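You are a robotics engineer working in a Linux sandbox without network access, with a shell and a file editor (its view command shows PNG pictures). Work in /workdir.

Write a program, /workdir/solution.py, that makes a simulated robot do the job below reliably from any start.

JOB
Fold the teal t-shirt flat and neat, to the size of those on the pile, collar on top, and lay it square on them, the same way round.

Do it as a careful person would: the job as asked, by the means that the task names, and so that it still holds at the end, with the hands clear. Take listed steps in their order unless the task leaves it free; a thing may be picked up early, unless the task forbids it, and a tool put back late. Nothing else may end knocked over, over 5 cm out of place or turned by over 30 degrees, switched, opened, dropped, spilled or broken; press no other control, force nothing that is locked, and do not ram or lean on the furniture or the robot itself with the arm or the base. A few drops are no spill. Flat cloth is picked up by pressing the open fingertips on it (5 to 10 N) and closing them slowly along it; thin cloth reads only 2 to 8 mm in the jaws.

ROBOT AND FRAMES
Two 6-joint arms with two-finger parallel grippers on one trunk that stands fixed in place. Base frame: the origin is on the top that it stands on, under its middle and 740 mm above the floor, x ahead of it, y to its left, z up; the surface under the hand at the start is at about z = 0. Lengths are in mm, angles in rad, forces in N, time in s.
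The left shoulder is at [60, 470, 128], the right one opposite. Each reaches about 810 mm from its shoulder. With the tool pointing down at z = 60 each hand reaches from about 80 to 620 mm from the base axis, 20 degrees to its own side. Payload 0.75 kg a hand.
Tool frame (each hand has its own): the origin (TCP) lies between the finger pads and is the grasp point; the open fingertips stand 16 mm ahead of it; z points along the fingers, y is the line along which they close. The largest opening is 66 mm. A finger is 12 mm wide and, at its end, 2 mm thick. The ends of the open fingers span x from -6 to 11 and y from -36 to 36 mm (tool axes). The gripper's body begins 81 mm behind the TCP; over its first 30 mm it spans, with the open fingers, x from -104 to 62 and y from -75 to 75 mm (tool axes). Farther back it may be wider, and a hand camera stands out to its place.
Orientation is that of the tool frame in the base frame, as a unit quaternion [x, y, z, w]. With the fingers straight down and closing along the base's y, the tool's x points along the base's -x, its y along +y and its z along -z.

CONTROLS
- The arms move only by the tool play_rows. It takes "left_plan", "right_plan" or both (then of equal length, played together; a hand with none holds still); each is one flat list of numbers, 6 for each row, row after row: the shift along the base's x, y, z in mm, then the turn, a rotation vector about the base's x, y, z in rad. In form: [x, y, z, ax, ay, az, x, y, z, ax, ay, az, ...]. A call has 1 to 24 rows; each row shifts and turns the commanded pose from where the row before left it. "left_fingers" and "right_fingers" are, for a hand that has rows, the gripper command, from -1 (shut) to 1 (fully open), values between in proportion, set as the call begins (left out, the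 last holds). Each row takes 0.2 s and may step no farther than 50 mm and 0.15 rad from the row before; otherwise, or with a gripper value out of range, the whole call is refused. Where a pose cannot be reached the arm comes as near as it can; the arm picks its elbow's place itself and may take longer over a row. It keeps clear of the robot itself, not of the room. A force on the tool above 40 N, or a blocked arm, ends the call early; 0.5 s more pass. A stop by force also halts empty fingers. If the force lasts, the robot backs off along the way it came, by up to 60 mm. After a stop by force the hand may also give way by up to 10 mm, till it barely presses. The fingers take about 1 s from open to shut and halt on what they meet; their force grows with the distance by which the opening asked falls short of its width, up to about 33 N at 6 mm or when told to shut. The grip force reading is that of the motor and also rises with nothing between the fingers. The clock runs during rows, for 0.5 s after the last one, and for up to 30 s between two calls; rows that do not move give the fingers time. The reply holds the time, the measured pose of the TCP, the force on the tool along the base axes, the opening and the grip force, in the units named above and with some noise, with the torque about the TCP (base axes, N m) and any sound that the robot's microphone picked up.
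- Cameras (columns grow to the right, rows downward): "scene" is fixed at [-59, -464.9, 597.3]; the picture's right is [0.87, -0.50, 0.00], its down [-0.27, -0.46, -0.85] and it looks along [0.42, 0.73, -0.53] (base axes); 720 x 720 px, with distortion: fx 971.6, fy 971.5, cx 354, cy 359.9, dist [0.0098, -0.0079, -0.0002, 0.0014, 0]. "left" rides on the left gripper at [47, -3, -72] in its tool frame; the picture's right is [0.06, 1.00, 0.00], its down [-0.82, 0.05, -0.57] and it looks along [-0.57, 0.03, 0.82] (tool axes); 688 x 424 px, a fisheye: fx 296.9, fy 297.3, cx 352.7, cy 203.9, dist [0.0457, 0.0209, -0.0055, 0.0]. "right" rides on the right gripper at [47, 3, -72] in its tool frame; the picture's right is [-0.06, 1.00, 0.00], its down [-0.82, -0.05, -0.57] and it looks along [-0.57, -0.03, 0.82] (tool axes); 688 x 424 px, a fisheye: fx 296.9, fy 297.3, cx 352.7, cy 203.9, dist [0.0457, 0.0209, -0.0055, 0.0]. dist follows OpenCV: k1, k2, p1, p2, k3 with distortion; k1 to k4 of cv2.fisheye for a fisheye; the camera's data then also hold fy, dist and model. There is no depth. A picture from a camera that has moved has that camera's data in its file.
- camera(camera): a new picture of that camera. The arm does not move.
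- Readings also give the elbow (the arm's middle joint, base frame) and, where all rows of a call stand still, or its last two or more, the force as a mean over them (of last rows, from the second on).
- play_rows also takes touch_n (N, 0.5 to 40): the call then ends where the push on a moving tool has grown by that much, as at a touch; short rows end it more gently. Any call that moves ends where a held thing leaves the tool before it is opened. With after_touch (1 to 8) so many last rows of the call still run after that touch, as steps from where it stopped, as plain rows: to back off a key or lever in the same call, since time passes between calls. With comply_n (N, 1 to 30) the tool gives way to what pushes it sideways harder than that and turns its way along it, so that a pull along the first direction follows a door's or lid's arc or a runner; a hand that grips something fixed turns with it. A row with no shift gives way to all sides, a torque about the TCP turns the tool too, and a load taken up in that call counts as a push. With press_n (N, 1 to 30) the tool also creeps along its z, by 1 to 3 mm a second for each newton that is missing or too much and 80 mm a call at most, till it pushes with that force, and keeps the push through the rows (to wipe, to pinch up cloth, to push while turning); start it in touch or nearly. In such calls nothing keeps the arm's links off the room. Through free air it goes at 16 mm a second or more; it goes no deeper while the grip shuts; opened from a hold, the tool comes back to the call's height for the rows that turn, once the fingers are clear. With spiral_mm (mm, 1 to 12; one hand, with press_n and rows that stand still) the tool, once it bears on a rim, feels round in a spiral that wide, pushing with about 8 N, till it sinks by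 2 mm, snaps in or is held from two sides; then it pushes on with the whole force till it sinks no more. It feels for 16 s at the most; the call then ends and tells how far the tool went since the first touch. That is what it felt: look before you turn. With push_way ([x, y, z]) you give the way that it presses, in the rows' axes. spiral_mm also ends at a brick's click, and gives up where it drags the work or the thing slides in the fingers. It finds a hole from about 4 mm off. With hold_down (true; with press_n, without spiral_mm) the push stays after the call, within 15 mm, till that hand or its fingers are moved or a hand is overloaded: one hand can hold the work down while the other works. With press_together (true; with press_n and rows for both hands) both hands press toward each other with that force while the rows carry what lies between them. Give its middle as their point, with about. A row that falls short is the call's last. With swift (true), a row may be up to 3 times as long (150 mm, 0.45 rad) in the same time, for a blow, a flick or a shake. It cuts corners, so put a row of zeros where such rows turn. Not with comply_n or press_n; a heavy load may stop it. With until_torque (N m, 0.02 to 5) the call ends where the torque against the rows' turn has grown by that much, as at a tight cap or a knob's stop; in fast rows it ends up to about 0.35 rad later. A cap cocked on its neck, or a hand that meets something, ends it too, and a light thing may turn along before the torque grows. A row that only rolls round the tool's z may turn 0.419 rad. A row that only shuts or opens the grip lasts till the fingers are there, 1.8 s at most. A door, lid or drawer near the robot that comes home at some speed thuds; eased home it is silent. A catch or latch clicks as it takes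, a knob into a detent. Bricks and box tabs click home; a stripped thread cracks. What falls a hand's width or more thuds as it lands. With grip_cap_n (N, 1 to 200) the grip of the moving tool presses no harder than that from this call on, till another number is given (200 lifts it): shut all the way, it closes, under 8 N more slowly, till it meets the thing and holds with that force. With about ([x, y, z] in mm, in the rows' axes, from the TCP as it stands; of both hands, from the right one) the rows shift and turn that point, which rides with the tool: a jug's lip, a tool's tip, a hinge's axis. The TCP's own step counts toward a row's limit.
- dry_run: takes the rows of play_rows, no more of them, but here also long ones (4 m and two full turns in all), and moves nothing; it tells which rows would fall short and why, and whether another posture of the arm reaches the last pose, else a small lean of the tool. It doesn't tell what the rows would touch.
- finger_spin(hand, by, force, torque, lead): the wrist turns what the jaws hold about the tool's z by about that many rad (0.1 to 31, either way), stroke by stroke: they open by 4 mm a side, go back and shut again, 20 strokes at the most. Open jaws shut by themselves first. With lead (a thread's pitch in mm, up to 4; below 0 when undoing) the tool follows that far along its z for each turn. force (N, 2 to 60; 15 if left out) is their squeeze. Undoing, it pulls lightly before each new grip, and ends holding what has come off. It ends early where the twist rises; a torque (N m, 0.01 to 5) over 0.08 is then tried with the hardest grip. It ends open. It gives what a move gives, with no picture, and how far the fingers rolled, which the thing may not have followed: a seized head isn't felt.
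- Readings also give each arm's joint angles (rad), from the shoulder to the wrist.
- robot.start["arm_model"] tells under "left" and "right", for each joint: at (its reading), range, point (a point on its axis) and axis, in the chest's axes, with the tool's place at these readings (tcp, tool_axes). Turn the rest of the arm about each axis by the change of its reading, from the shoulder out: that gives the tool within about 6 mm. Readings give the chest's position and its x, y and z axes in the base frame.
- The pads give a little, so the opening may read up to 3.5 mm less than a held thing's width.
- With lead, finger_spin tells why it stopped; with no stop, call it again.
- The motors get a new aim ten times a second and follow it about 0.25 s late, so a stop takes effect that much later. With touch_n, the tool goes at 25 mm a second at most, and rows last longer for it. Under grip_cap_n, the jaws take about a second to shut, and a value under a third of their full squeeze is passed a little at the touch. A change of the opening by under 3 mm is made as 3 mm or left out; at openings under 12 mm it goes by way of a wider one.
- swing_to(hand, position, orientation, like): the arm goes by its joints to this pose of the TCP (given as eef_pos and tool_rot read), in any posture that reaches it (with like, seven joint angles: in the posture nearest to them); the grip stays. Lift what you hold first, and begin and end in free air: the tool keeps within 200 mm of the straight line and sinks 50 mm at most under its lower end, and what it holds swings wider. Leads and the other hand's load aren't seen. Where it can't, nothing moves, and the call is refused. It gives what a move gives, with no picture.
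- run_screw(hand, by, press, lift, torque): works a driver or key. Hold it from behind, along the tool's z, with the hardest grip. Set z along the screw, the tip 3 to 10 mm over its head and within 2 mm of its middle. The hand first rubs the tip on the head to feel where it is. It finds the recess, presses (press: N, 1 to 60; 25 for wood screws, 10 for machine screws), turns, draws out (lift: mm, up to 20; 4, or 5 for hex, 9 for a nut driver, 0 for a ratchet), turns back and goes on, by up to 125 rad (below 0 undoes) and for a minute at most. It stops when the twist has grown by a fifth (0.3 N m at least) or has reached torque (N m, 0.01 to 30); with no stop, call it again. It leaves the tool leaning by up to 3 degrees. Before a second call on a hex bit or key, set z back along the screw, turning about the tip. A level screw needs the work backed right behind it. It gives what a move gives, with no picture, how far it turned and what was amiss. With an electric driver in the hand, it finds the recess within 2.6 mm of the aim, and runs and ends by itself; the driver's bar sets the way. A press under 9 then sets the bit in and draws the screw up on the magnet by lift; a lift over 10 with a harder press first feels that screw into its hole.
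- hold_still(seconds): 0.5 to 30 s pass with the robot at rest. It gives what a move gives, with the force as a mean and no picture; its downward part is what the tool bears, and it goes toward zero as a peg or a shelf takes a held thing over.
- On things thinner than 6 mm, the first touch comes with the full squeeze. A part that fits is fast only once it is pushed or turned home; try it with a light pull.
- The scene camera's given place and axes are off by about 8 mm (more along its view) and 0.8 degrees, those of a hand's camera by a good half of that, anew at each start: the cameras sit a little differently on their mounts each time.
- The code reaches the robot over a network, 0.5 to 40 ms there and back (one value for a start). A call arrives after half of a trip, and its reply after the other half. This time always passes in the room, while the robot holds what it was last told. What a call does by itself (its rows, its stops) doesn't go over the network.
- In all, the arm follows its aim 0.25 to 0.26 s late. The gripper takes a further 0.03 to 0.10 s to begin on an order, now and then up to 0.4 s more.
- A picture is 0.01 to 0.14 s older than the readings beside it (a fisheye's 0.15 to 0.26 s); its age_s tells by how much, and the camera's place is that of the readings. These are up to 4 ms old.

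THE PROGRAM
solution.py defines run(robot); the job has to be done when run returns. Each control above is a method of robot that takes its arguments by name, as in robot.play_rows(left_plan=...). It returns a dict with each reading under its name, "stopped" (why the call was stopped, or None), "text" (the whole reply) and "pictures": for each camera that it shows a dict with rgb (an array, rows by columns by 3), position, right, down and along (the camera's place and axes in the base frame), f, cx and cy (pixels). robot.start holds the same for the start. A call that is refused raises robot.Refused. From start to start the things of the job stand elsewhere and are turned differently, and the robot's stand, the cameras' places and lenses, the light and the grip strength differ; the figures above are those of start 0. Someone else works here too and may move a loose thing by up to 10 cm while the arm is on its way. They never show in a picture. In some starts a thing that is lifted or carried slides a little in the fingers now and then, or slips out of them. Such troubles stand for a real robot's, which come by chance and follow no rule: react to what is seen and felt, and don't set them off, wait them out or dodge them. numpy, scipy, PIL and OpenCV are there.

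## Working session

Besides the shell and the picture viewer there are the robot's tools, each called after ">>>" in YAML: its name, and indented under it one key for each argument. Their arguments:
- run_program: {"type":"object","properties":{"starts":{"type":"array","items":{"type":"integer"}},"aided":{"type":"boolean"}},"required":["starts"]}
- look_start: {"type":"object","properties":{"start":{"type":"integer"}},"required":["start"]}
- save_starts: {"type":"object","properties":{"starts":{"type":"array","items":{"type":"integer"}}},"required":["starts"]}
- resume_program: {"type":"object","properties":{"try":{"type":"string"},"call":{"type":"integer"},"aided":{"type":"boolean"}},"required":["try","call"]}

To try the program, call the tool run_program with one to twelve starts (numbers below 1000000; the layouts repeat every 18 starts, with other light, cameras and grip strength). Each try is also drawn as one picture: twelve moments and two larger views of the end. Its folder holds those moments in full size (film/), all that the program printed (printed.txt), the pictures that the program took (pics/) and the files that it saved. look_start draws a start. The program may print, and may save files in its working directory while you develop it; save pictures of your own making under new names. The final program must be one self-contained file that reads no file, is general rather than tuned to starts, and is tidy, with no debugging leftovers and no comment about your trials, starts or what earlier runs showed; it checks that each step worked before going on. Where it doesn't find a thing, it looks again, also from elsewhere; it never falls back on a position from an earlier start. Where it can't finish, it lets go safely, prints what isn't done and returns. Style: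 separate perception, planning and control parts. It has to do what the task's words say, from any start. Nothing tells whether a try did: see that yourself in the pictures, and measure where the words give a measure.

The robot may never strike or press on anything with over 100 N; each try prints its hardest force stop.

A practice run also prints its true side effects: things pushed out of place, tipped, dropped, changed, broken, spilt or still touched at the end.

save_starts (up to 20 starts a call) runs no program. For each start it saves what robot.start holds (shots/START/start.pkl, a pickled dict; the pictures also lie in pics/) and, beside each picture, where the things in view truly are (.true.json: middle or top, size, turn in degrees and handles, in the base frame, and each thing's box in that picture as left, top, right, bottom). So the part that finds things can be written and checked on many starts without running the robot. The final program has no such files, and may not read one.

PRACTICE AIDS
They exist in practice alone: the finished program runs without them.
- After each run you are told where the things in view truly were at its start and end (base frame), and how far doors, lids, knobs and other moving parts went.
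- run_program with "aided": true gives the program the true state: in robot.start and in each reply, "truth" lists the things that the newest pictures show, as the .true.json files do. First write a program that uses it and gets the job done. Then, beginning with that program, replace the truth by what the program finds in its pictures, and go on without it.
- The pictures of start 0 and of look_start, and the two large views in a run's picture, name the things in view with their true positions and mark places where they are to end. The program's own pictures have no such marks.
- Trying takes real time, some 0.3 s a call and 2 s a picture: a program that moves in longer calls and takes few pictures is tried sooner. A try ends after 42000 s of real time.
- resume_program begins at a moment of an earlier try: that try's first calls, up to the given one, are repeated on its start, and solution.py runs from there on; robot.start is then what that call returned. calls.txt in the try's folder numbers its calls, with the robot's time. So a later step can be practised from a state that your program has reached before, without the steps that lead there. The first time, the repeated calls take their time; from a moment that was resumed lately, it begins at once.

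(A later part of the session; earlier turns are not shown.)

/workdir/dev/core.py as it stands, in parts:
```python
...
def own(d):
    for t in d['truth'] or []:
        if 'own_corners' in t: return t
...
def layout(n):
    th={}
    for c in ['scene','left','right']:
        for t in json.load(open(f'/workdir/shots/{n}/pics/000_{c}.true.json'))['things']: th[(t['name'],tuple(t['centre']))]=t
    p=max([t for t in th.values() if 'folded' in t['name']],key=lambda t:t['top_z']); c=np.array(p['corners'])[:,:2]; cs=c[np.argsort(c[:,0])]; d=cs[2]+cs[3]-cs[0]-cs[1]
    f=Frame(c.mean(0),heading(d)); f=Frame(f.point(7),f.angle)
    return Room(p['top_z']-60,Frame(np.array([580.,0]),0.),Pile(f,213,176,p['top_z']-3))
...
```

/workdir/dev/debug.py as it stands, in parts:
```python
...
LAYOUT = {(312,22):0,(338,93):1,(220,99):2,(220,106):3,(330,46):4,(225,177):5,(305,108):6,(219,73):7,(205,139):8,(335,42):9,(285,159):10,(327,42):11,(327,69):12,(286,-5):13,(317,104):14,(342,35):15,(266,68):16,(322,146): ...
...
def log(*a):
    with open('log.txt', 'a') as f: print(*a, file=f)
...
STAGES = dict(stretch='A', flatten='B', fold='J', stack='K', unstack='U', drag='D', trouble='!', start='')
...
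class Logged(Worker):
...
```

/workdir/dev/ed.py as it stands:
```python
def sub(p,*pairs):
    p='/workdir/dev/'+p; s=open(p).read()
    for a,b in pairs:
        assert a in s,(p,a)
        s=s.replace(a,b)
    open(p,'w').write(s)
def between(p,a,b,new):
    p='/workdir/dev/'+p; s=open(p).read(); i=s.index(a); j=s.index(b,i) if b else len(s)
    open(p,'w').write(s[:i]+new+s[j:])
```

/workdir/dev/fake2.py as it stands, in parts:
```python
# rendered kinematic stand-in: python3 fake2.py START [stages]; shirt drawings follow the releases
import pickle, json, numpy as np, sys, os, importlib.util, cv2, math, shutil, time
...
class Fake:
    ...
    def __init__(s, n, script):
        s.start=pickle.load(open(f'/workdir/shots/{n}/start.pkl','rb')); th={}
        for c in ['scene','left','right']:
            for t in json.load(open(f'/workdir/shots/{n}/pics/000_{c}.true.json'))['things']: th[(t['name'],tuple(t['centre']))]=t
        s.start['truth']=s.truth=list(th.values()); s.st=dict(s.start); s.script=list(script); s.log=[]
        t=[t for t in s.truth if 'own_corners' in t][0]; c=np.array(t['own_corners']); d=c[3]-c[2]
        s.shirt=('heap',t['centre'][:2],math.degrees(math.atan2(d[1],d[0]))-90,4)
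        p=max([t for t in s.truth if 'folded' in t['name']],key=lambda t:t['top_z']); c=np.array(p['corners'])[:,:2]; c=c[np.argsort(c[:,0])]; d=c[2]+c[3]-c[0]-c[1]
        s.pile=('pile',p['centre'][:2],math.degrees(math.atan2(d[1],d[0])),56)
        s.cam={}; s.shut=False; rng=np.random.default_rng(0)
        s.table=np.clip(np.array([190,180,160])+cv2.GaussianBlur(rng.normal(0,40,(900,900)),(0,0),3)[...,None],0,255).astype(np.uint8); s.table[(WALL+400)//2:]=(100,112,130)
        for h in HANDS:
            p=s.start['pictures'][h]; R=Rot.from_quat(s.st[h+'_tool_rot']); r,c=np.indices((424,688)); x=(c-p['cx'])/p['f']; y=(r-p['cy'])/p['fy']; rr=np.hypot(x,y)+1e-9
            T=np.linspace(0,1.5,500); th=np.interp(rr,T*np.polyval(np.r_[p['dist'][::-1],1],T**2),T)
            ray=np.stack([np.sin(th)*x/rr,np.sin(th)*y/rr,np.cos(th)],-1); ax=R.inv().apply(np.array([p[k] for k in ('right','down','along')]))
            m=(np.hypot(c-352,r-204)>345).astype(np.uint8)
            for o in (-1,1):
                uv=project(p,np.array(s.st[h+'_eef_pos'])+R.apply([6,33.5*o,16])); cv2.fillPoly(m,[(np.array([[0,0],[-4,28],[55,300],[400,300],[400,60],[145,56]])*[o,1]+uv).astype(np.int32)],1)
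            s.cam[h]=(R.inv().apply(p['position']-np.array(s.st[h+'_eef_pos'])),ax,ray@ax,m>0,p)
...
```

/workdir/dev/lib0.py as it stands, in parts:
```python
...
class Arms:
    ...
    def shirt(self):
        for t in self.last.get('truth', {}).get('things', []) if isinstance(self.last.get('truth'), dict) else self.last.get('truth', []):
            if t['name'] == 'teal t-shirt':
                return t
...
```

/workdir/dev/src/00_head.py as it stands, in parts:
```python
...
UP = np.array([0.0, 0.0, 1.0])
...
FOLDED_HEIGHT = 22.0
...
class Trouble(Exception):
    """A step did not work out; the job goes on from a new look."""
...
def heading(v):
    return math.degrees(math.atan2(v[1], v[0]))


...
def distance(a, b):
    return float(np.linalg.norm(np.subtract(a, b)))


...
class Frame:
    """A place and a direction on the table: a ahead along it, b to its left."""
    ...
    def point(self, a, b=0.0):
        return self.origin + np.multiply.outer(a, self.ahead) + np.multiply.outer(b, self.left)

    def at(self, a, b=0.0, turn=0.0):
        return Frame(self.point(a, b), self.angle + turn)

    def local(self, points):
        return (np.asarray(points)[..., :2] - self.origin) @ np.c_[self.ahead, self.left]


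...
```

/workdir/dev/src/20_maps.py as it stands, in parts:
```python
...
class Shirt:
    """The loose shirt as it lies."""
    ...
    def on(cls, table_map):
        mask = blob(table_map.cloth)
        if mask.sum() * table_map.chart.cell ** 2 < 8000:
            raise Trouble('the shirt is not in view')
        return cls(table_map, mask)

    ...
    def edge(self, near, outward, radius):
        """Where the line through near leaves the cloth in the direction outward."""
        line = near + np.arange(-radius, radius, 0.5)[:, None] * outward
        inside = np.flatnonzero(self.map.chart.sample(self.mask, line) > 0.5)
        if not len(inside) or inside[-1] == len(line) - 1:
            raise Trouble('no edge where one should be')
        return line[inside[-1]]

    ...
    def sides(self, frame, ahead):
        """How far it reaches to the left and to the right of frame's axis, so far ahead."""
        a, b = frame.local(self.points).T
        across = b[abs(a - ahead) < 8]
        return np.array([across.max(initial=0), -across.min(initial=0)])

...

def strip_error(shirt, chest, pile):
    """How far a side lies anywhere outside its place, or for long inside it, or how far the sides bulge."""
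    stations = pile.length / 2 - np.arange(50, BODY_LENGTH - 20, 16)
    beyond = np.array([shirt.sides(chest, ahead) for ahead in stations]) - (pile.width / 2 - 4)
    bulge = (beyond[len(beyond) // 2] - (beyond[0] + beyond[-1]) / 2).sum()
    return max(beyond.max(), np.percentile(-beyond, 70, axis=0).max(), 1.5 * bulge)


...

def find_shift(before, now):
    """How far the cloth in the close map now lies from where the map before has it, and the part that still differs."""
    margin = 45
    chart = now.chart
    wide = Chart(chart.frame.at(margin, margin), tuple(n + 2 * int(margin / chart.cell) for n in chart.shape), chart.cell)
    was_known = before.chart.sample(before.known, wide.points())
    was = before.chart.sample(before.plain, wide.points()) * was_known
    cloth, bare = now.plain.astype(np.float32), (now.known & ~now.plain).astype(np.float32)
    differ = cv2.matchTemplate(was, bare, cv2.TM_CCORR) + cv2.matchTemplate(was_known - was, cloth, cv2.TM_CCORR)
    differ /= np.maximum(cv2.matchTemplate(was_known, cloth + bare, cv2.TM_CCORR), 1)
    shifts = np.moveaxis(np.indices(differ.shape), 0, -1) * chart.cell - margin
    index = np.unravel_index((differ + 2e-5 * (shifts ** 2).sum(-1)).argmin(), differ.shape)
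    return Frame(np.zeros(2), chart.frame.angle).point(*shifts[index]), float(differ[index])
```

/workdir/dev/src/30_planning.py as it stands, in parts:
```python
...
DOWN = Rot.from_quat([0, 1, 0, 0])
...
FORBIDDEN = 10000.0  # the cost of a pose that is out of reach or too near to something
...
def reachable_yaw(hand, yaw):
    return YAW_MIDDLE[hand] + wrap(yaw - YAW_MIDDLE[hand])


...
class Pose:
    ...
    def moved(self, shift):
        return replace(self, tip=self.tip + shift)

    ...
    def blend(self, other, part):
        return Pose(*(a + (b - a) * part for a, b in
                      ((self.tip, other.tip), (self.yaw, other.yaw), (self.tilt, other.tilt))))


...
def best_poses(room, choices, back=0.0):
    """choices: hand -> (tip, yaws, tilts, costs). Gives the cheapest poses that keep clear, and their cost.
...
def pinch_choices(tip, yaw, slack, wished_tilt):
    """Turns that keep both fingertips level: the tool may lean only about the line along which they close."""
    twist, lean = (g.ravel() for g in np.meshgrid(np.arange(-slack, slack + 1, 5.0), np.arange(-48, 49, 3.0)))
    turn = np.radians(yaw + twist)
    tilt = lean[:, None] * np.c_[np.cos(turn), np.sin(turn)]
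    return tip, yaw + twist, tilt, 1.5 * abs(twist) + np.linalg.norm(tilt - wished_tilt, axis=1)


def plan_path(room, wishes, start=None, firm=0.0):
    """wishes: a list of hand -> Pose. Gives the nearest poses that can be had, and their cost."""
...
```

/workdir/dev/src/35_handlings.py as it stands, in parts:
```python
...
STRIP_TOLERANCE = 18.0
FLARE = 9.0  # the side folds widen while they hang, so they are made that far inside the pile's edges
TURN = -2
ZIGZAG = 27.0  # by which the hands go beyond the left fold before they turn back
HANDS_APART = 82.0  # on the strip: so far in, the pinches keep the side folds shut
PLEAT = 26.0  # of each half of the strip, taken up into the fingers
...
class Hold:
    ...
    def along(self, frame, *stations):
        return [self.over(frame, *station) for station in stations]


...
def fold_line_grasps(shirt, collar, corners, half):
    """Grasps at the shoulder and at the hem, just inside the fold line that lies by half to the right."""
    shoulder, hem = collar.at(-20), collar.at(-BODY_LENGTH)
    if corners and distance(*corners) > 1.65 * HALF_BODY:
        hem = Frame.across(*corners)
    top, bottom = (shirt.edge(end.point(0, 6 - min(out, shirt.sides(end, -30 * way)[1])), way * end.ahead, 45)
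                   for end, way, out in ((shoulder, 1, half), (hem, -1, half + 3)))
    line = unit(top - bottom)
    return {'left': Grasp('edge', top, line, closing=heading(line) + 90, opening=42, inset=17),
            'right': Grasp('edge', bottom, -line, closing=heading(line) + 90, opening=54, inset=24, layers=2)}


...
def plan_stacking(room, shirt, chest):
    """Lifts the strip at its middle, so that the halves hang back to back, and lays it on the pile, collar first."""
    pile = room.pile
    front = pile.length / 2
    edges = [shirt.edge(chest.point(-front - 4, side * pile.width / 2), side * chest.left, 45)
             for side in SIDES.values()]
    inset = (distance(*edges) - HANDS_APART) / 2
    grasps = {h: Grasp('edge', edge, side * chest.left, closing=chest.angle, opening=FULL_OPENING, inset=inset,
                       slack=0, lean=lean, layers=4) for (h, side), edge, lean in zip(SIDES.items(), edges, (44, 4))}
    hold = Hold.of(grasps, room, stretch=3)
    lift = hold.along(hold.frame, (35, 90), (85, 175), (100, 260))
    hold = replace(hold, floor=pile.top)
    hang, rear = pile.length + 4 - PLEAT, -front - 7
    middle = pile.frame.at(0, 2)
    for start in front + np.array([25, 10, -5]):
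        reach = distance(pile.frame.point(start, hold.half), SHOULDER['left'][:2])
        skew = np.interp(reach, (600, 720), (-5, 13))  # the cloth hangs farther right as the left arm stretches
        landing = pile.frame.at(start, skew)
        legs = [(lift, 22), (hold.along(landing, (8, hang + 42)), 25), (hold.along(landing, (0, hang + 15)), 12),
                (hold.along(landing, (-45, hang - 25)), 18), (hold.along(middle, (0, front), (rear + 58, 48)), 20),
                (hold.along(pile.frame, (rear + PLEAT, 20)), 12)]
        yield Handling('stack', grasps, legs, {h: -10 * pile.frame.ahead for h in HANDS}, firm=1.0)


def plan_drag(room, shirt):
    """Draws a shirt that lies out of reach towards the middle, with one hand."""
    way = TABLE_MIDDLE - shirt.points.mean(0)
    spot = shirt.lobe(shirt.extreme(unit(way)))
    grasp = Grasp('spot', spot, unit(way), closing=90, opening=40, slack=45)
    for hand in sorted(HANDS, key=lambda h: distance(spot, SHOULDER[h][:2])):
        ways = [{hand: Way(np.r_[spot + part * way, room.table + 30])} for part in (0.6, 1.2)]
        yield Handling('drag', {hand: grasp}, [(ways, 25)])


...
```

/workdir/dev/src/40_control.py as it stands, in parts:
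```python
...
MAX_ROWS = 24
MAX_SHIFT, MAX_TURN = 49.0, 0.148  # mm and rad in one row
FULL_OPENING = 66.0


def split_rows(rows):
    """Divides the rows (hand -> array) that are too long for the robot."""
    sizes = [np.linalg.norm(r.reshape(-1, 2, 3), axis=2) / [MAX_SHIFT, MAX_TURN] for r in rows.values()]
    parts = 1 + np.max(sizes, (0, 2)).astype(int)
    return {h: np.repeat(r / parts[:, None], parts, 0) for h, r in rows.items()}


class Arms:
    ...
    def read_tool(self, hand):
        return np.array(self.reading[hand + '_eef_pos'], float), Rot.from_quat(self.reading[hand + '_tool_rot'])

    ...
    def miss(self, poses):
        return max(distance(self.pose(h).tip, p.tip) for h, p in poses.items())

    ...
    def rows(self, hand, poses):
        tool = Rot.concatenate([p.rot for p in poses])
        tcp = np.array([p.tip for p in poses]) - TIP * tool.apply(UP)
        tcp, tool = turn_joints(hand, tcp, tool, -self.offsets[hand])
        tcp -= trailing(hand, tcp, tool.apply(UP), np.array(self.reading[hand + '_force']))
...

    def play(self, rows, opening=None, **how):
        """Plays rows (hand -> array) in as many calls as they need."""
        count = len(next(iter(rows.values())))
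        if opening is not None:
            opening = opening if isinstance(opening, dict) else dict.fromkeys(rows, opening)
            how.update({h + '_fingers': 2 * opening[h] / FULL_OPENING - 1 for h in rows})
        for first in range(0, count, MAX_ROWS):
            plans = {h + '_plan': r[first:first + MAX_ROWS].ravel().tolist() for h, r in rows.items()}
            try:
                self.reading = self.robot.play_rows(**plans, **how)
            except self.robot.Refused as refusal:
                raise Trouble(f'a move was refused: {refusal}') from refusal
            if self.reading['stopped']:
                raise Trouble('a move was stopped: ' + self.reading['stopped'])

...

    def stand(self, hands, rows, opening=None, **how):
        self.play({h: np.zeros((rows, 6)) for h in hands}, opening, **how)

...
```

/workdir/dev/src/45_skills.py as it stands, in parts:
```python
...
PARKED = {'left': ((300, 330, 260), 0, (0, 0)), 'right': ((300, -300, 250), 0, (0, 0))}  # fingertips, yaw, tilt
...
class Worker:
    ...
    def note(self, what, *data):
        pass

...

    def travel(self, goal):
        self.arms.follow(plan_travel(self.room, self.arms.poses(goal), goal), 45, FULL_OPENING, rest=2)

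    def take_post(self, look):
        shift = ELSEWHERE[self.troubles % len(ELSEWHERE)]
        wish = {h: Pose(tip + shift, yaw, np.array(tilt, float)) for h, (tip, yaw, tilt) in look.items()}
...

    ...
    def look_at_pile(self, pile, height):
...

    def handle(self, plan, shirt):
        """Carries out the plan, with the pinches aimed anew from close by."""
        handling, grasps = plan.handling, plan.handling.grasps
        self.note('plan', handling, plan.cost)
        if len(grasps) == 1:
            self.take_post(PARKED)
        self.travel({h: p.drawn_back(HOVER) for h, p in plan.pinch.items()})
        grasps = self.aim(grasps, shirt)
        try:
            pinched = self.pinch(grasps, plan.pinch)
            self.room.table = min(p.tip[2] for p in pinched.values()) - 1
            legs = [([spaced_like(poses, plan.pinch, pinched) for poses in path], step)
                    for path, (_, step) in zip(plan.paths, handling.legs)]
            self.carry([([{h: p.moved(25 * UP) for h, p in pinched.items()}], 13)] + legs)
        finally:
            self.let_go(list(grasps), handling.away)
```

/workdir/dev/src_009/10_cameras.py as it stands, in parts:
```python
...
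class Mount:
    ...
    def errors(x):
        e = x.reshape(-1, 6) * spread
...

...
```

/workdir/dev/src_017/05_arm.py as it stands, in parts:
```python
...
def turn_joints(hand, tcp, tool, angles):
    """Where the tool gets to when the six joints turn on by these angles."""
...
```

```bash
cd /workdir/dev; cp -r src src_018; python3 - <<'E'
from ed import *
sub('src/40_control.py',("FULL_OPENING = 66.0\n","MOST_MISS = 40.0  # by which a hand may end off its way\nLEAST_BEND = 0.42  # rad; rows may fail to move an elbow that is straighter\n"))
sub('src/00_head.py',("UP = np","FULL_OPENING = 66.0\nUP = np"))
between('src/40_control.py',"def split_rows","def split_rows",'''def tracks_through(start, path, step, rest):
    """Each hand's poses, row by row, from start through path and for rest rows more."""
    tracks = {h: [pose] for h, pose in start.items()}
    for before, goal in zip([start] + path, path):
        count = 1
        for h, a in before.items():
            turn = math.radians(math.hypot(goal[h].yaw - a.yaw, distance(goal[h].tilt, a.tilt)))
            count = max(count, math.ceil(distance(goal[h].tip, a.tip) / step), math.ceil(1.15 * turn / MAX_TURN))
        for h, track in tracks.items():
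            track += [before[h].blend(goal[h], (i + 1) / count) for i in range(count)]
    for track in tracks.values():
        track[-1:] = [track[-2].blend(track[-1], 0.7)] + track[-1:] * (1 + rest)  # a short last row stops softly
    return tracks


''')
between('src/40_control.py',"    def play(self","    def stand(",'''    def command(self, control, **arguments):
        try:
            self.reading = control(**arguments)
        except self.robot.Refused as refusal:
            raise Trouble(f'a move was refused: {refusal}') from refusal
        if self.reading['stopped']:
            raise Trouble('a move was stopped: ' + self.reading['stopped'])

    def play(self, rows, opening=None, **how):
        """Plays rows (hand -> array) in as many calls as they need, up to a row that is out of reach."""
        if opening is not None:
            opening = opening if isinstance(opening, dict) else dict.fromkeys(rows, opening)
            how.update({h + '_fingers': 2 * opening[h] / FULL_OPENING - 1 for h in rows})
        for first in range(0, len(next(iter(rows.values()))), MAX_ROWS):
            plans = {h + '_plan': r[first:first + MAX_ROWS].ravel().tolist() for h, r in rows.items()}
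            self.command(self.robot.play_rows, **plans, **how)
            if 'out of reach' in self.reading['text']:
                break

    def follow(self, path, step=40.0, opening=None, rest=0):
        """Goes through path (a list of hand -> Pose), at most step mm a row; a pose out of reach is skipped."""
        for _ in range(3):
            tracks = tracks_through(self.poses(path[0]), path, step, rest)
            self.play(split_rows({h: self.rows(h, track) for h, track in tracks.items()}), opening)
            if self.miss(path[-1]) < MOST_MISS:
                return
            path = path[1 + np.argmin([self.miss(poses) for poses in path]):] or path[-1:]
        raise Trouble('a hand did not get to its place')

    def bend_elbow(self, hand):
        """Takes an arm that is nearly straight back a little, by its joints."""
        joints = self.reading[hand + '_joint angles']
        if joints[3] < LEAST_BEND:
            tcp, tool = turn_joints(hand, *self.read_tool(hand), [0, -28, 45, 0, -17, 0])
            self.command(self.robot.swing_to, hand=hand, position=tcp.tolist(), orientation=tool.as_quat().tolist(),
                         like=list(joints))

''')
sub('src/45_skills.py',("    def travel(self, goal):\n","    def travel(self, goal):\n        for hand in goal:\n            with suppress(Trouble):\n                self.arms.bend_elbow(hand)\n"),
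("    def handle(self, plan, shirt):",'''    def push(self, path):
        self.take_post(PARKED)
        self.travel(path[0])
        try:
            self.arms.follow(path[1:2], 20)
            self.note('at', path[1])
            self.arms.follow(path[2:], 8, rest=2)
            self.note('at', path[-1])
        finally:
            self.arms.follow(path[1::-1], 20)

    def handle(self, plan, shirt):'''))
sub('src/20_maps.py',("def strip_error(",'''def centre_line(shirt, chest):
    """The chest's frame moved onto the line between the middles of the strip's two ends."""
    front, back = (chest.point(ahead, np.subtract(*shirt.sides(chest, ahead)) / 2) for ahead in (50, -280))
    return Frame(front, heading(front - back)).at(-50)


def strip_error('''),
("def find_shift(",'''def find_overhang(top_map, pile):
    """The place (in the pile's frame) where cloth stands out farthest over a side of the pile; None if it hardly does."""
    a, b = pile.frame.local(Shirt.on(top_map).points).T
    out = b[abs(b).argmax()]
    if abs(out) < pile.width / 2 + 8:
        return None
    return a[b * np.sign(out) > abs(out) - 10].mean(), out


def find_shift('''))
sub('src/35_handlings.py',("FLARE = 9.0 ","FLARE = 10.0 "),("TURN = -2","TURN = -3"),("half + 3)))","half + 5)))"),("HANDS_APART = 82.0","HANDS_APART = 78.0"),("(-5, 13)","(-7, 11)"),
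("    middle = pile.frame.at(0, 2)\n",""),("hold.along(middle,","hold.along(pile.frame,"),
("""    front = pile.length / 2
    edges = [shirt.edge(chest.point(-front - 4, side * pile.width / 2), side * chest.left, 45)""","""    front, strip = pile.length / 2, centre_line(shirt, chest)
    edges = [shirt.edge(strip.point(-front - 4, side * pile.width / 2), side * strip.left, 45)"""),
("side * chest.left, closing=chest.angle","side * strip.left, closing=strip.angle"),
("def plan_drag(",'''def plan_squaring(room, ahead, out):
    """A path for open fingers that come down beside cloth that stands out so far, and push it back over the pile."""
    pile, side = room.pile, np.sign(out)
    hand = 'left' if side > 0 else 'right'
    ahead = np.clip(ahead, 60 - pile.length / 2, pile.length / 2 - 60)
    tip = np.r_[pile.frame.point(ahead, side * (pile.width / 2 + 4)), pile.top - 6]
    yaws = [reachable_yaw(hand, pile.frame.angle + flip) for flip in (-90, 90)]
    poses, cost = min((best_poses(room, {hand: pinch_choices(tip, yaw, 0, np.zeros(2))}) for yaw in yaws),
                      key=lambda option: option[1])
    if cost > FORBIDDEN:
        raise Trouble('the side of the pile is out of reach')
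    beside = poses[hand].moved(np.r_[side * pile.frame.left * (abs(out) + 20 - pile.width / 2), 0])
    return plan_path(room, [{hand: beside.moved(70 * UP)}, {hand: beside}])[0] + [poses]


def plan_drag('''))
sub('fake2.py',("s.st=dict(s.start);","s.st=dict(s.start,text='');"))
E
cat > e19.py <<'E'

MOST_STEPS = 11
ORDER = [0, 1, 3, 4, 5, 6, 7, 9, 12, 13, 15, 16]
class Job19(LoggedJob):
    def check_stack(self):
        W = self.worker; W.stage = 'Z'; W.legs = 0
        pile = self.room.pile; self.errors = []
        for n in range(3):
            top_map = W.look_at_pile(pile, pile.top + FOLDED_HEIGHT)
            o = find_overhang(top_map, pile)
            b = pile.frame.local(Shirt.on(top_map).points)[:, 1]
            self.errors.append((round(b.max()), round(b.min()))); log('overhang', o)
            if not o or n == 2: break
            W.push(plan_squaring(self.room, *o))
        self.missing = None
def run(robot):
    global FLARE, strip_error
    W = Logged(robot); W.scenes = 'K3 Z2'
    k = 0
    if W.own():
        n = LAYOUT[min(LAYOUT, key=lambda q: distance(q, W.own()['centre'][:2]))]
        k = ORDER.index(n) if n in ORDER else 0
    FLARE = (4, 10, 10)[k % 3]
    job = Job19(W); job.errors = None
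    if k % 3 == 1:
        f = strip_error
        strip_error = lambda *a: f(*a) + 99 * (job.history.count('fold') == 1)
    log('variant', FLARE, k % 3)
    job.run()
    print(FLARE, ''.join(STAGES[d] for d in job.history), job.errors)
E
./build.sh e19.py; python3 fake2.py 0; cat > /tmp/r.py <<'E'
exec(open('/workdir/dev/core.py').read())
for n in range(18):
    room=layout(n); s=f'{n}'
    for o in ((60,110),(60,-115)):
        try: p=plan_squaring(room,*o); s+=' | '+' '.join(f'{q.tip.round()} {q.yaw:.0f} {(q.tilt@np.c_[room.pile.frame.ahead,room.pile.frame.left]).round()}' for x in p[1:] for q in x.values())
        except Trouble as t: s+=' | no'
    print(s)
tcp,tool=turn_joints('right',np.array([352.,-28,210]),DOWN,[0,-28,45,0,-17,0]); print(tcp,tool.apply(UP))
E
python3 /tmp/r.py; python3 pick.py 0 1 3 4 5 6 7 9 13 15 16
```

```text
Done.
4 ABJK [(84, -94)]
0 t 190.8 cpu 39
0 | [128. -89.  51.] -69 [ 0. -9.] [ 143. -128.   51.] -69 [ 0. -9.] | [ 225. -344.   51.] -69 [ -3. -13.] [ 208. -300.   51.] -69 [ 0. -6.]
1 | [189. -44.  46.] -86 [0. 0.] [192. -86.  46.] -86 [0. 0.] | [ 208. -316.   46.] -86 [-1. -8.] [ 205. -269.   46.] -86 [0. 0.]
2 | [109. -67.  45.] -69 [-0. -3.] [ 124. -106.   45.] -69 [-0. -3.] | [ 207. -322.   45.] -69 [ -3. -10.] [ 190. -278.   45.] -69 [-0. -3.]
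3 | [ 245. -152.   45.] -114 [  0. -39.] [ 228. -190.   45.] -114 [  0. -39.] | [ 133. -401.   45.] 81 [-22. -37.] [ 152. -358.   45.] 66 [ -0. -27.]
4 | [185. -83.  49.] -74 [ -0. -12.] [ 197. -124.   49.] -74 [ -0. -12.] | [ 260. -346.   49.] -74 [0. 0.] [ 247. -301.   49.] -74 [0. 0.]
5 | [166. -26.  43.] -53 [0. 0.] [191. -59.  43.] -53 [0. 0.] | [ 329. -244.   43.] -53 [0. 0.] [ 301. -207.   43.] -53 [0. 0.]
6 | [129. -29.  50.] -84 [0. 0.] [134. -71.  50.] -84 [0. 0.] | [ 158. -300.   50.] -84 [ -9. -10.] [ 153. -254.   50.] -84 [-0. -3.]
7 | [ 220. -100.   48.] -80 [ -0. -18.] [ 227. -142.   48.] -80 [ -0. -18.] | [ 266. -369.   48.] -80 [-8.  1.] [ 258. -323.   48.] -80 [0. 0.]
8 | [157. -48.  45.] -83 [0. 0.] [163. -89.  45.] -83 [0. 0.] | [ 192. -319.   45.] -83 [ -9. -10.] [ 186. -272.   45.] -83 [ 0. -3.]
9 | [ 166. -123.   51.] -109 [  0. -21.] [ 153. -162.   51.] -109 [  0. -21.] | [  79. -381.   51.] 41 [  5. -42.] [  94. -337.   51.] 71 [ -0. -27.]
10 | [127. -76.  43.] -67 [ 0. -6.] [ 144. -114.   43.] -67 [ 0. -6.] | [ 235. -326.   43.] -67 [-3. -7.] [ 217. -283.   43.] -67 [0. 0.]
11 | [166. -69.  48.] 80 [-0. -6.] [ 159. -110.   48.] 80 [-0. -6.] | [ 120. -338.   48.] 80 [-14. -23.] [ 128. -292.   48.] 80 [ -0. -12.]
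12 | [ 216. -102.   45.] -111 [  0. -18.] [ 201. -141.   45.] -111 [  0. -18.] | [ 119. -357.   45.] 69 [  6. -33.] [ 136. -313.   45.] 69 [  0. -18.]
13 | [ 205. -124.   50.] -103 [ -0. -24.] [ 195. -164.   50.] -103 [ -0. -24.] | [ 143. -389.   50.] 77 [-14. -35.] [ 154. -344.   50.] 77 [ -0. -24.]
14 | [205. -85.  41.] -81 [ -0. -12.] [ 211. -126.   41.] -81 [ -0. -12.] | [ 248. -354.   41.] -81 [-1. -8.] [ 241. -308.   41.] -81 [0. 0.]
15 | [ 182. -117.   48.] -112 [ -0. -21.] [ 166. -156.   48.] -112 [ -0. -21.] | [  81. -371.   48.] 53 [  6. -39.] [  99. -327.   48.] 68 [  0. -24.]
16 | [ 216. -137.   49.] -99 [  0. -27.] [ 209. -178.   49.] -99 [  0. -27.] | [ 171. -406.   49.] -99 [-16. -27.] [ 179. -360.   49.] -99 [  0. -24.]
17 | [190. -19.  45.] -72 [0. 0.] [203. -59.  45.] -72 [0. 0.] | [ 273. -279.   45.] -72 [0. 0.] [ 259. -234.   45.] -72 [0. 0.]
[ 299.3 -107.8  218.4] [-0. -0. -1.]
[690066, 461629, 263451, 230080, 743729, 957012, 900061, 426429, 758245, 307311, 868606]
```

```bash
cd /workdir/dev; ls; wc -l src/*.py; cat e19.py; cat debug.py
```

```text
ba.py
boxcal.py
build.sh
cal2.py
core.py
debug.py
dist.py
e1.py
e10.py
e11.py
e12.py
e13.py
e14.py
e15.py
e16.py
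e17.py
e18.py
e19.py
e2.py
e3.py
e4.py
e5.py
e8.py
e9.py
ed.py
fake.py
fake2.py
grid.py
lib0.py
lib1.py
mont.py
pick.py
src
src_009
src_011
src_012
src_013
src_015
src_016
src_017
src_018
t1.py
t10.py
t11.py
t12.py
t13.py
t14.py
t15.py
t16.py
t17.py
t2.py
t20.py
t21.py
t22.py
t23.py
t24.py
t25.py
t26.py
t27.py
t28.py
t29.py
t3.py
t30.py
t31.py
t32.py
t33.py
t34.py
t35.py
t36.py
t37.py
t38.py
t39.py
t4.py
t40.py
t41.py
t42.py
t43.py
t44.py
t45.py
t46.py
t47.py
t48.py
t49.py
t5.py
t50.py
t51.py
t52.py
t53.py
t6.py
t7.py
t8.py
t9.py
truth015.txt
tv.py
  103 src/00_head.py
   46 src/05_arm.py
  153 src/10_cameras.py
  333 src/20_maps.py
  235 src/30_planning.py
  253 src/35_handlings.py
  105 src/40_control.py
  176 src/45_skills.py
   55 src/48_job.py
 1459 total

MOST_STEPS = 11
ORDER = [0, 1, 3, 4, 5, 6, 7, 9, 12, 13, 15, 16]
class Job19(LoggedJob):
    def check_stack(self):
        W = self.worker; W.stage = 'Z'; W.legs = 0
        pile = self.room.pile; self.errors = []
        for n in range(3):
            top_map = W.look_at_pile(pile, pile.top + FOLDED_HEIGHT)
            o = find_overhang(top_map, pile)
            b = pile.frame.local(Shirt.on(top_map).points)[:, 1]
            self.errors.append((round(b.max()), round(b.min()))); log('overhang', o)
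            if not o or n == 2: break
            W.push(plan_squaring(self.room, *o))
        self.missing = None
def run(robot):
    global FLARE, strip_error
    W = Logged(robot); W.scenes = 'K3 Z2'
    k = 0
    if W.own():
        n = LAYOUT[min(LAYOUT, key=lambda q: distance(q, W.own()['centre'][:2]))]
        k = ORDER.index(n) if n in ORDER else 0
    FLARE = (4, 10, 10)[k % 3]
    job = Job19(W); job.errors = None
    if k % 3 == 1:
        f = strip_error
        strip_error = lambda *a: f(*a) + 99 * (job.history.count('fold') == 1)
    log('variant', FLARE, k % 3)
    job.run()
    print(FLARE, ''.join(STAGES[d] for d in job.history), job.errors)

# ---------------------------------------------------------------- development only
import pickle, time, zlib
T0 = time.time()
LAYOUT = {(312,22):0,(338,93):1,(220,99):2,(220,106):3,(330,46):4,(225,177):5,(305,108):6,(219,73):7,(205,139):8,(335,42):9,(285,159):10,(327,42):11,(327,69):12,(286,-5):13,(317,104):14,(342,35):15,(266,68):16,(322,146):17}
def plain(o):
    if isinstance(o, Rot): return ('Rot', o.as_quat())
    if hasattr(o, '__dataclass_fields__'): return (type(o).__name__, {k: plain(getattr(o, k)) for k in o.__dataclass_fields__})
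    if isinstance(o, dict): return {k: plain(v) for k, v in o.items()}
    if isinstance(o, (list, tuple)): return [plain(v) for v in o]
    return o
def log(*a):
    with open('log.txt', 'a') as f: print(*a, file=f)
np.set_printoptions(suppress=True, precision=1, linewidth=200)
STAGES = dict(stretch='A', flatten='B', fold='J', stack='K', unstack='U', drag='D', trouble='!', start='')
class LoggedJob(Job):
    def work_on_shirt(self):
        self.worker.stage = dict(stretch='B', flatten='J', fold='K', unstack='J').get(self.history[-1], 'A')
        super().work_on_shirt()
    def check_stack(self):
        self.worker.stage = 'Z'; self.worker.scene()
        return super().check_stack()
def logged(name):
    f = globals()[name]
    def g(*a):
        r = f(*a); log('   ', name, np.round(r)); return r
    globals()[name] = g
logged('stacking_error'); logged('strip_error')
class Logged(Worker):
    count = 0
    stage = ''
    truth = None
    def __init__(self, robot):
        super().__init__(robot)
        self.truth = robot.start.get('truth')
        def picture(hand):
            r = robot.camera(camera=hand)
            self.truth = r.get('truth')
            return r['pictures'][hand]
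        self.arms.picture = picture
        play = self.arms.play
        rows = robot.play_rows
        class Proxy:
            start = robot.start
            def __getattr__(_, name): return getattr(robot, name)
            def play_rows(_, **k):
                r = rows(**k)
                with open('moves.pkl', 'ab') as f: pickle.dump((self.stage, k, {a: b for a, b in r.items() if a not in ('pictures', 'truth')}), f)
                return r
        with open('moves.pkl', 'ab') as f: pickle.dump(('start', {}, {a: b for a, b in robot.start.items() if a not in ('pictures', 'truth')}), f)
        self.arms.robot = Proxy()
        def played(*a, **k):
            try: play(*a, **k)
            finally:
                for key, v in self.arms.reading.items():
                    if 'reach' in key or 'sound' in key or 'heard' in key: log('   !!', self.stage, self.arms.reading['t'], key[:30], str(v)[:110])
        self.arms.play = played
    def own(self):
        for t in self.truth or []:
            if 'own_corners' in t: return t
    def note(self, what, *data):
        a = self.arms
        s = f"{self.stage} {what} t={a.reading['t']} w={time.time()-T0:.0f}"
        if what in ('pressed', 'shut', 'lifted', 'at'):
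            for h, p in data[0].items():
                q = a.pose(h)
                s += f" | {h[0]} {np.round(p.tip).astype(int)} e={q.tip - p.tip} yaw={q.yaw:.0f} tilt={np.round(q.tilt).astype(int)} g={a.gap(h)} F={np.round(a.reading[h+'_force']).astype(int)}"
            log(s)
            if what == 'shut': self.legs = 0
            if what == 'at':
                self.legs += 1
                if self.stage + str(self.legs) in getattr(self, 'scenes', ''): self.scene()
            return
        if what == 'plan': self.stage = STAGES[data[0].name]
        if what == 'plan': return log(s, data[0].name, 'cost', round(data[1]), 'end', [np.round(w.tip) for w in data[0].legs[-1][0][-1].values()])
        if what == 'aim': s += f" shift={np.ravel(data[2])} differs={100 * np.array(data[3])}"
        t = self.own()
        if what in ('survey', 'scene') and t: s += f" open={t['lies_open']} top={t['top_z']} own={np.round(t['own_corners']).astype(int).tolist()} neck={t['neck']}"
        log(s)
        self.count += 1
        data = list(data)
        with open(f'{self.count:03d}_{self.stage}_{what}.pkl', 'wb') as f:
            f.write(zlib.compress(pickle.dumps(plain(dict(data=data, room=self.room, mounts=self.mounts, truth=self.truth))), 1))
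    def scene(self):
        p = self.arms.picture('scene')
        cv2.imwrite(f'{self.count:03d}_{self.stage}_scene{self.arms.reading["t"]}.jpg', p['rgb'][..., ::-1])
        t = self.own()
        if t: log(self.stage, 'scene', f"top={t['top_z']} own={np.round(t['own_corners']).astype(int).tolist()} neck={t['neck']}")
```

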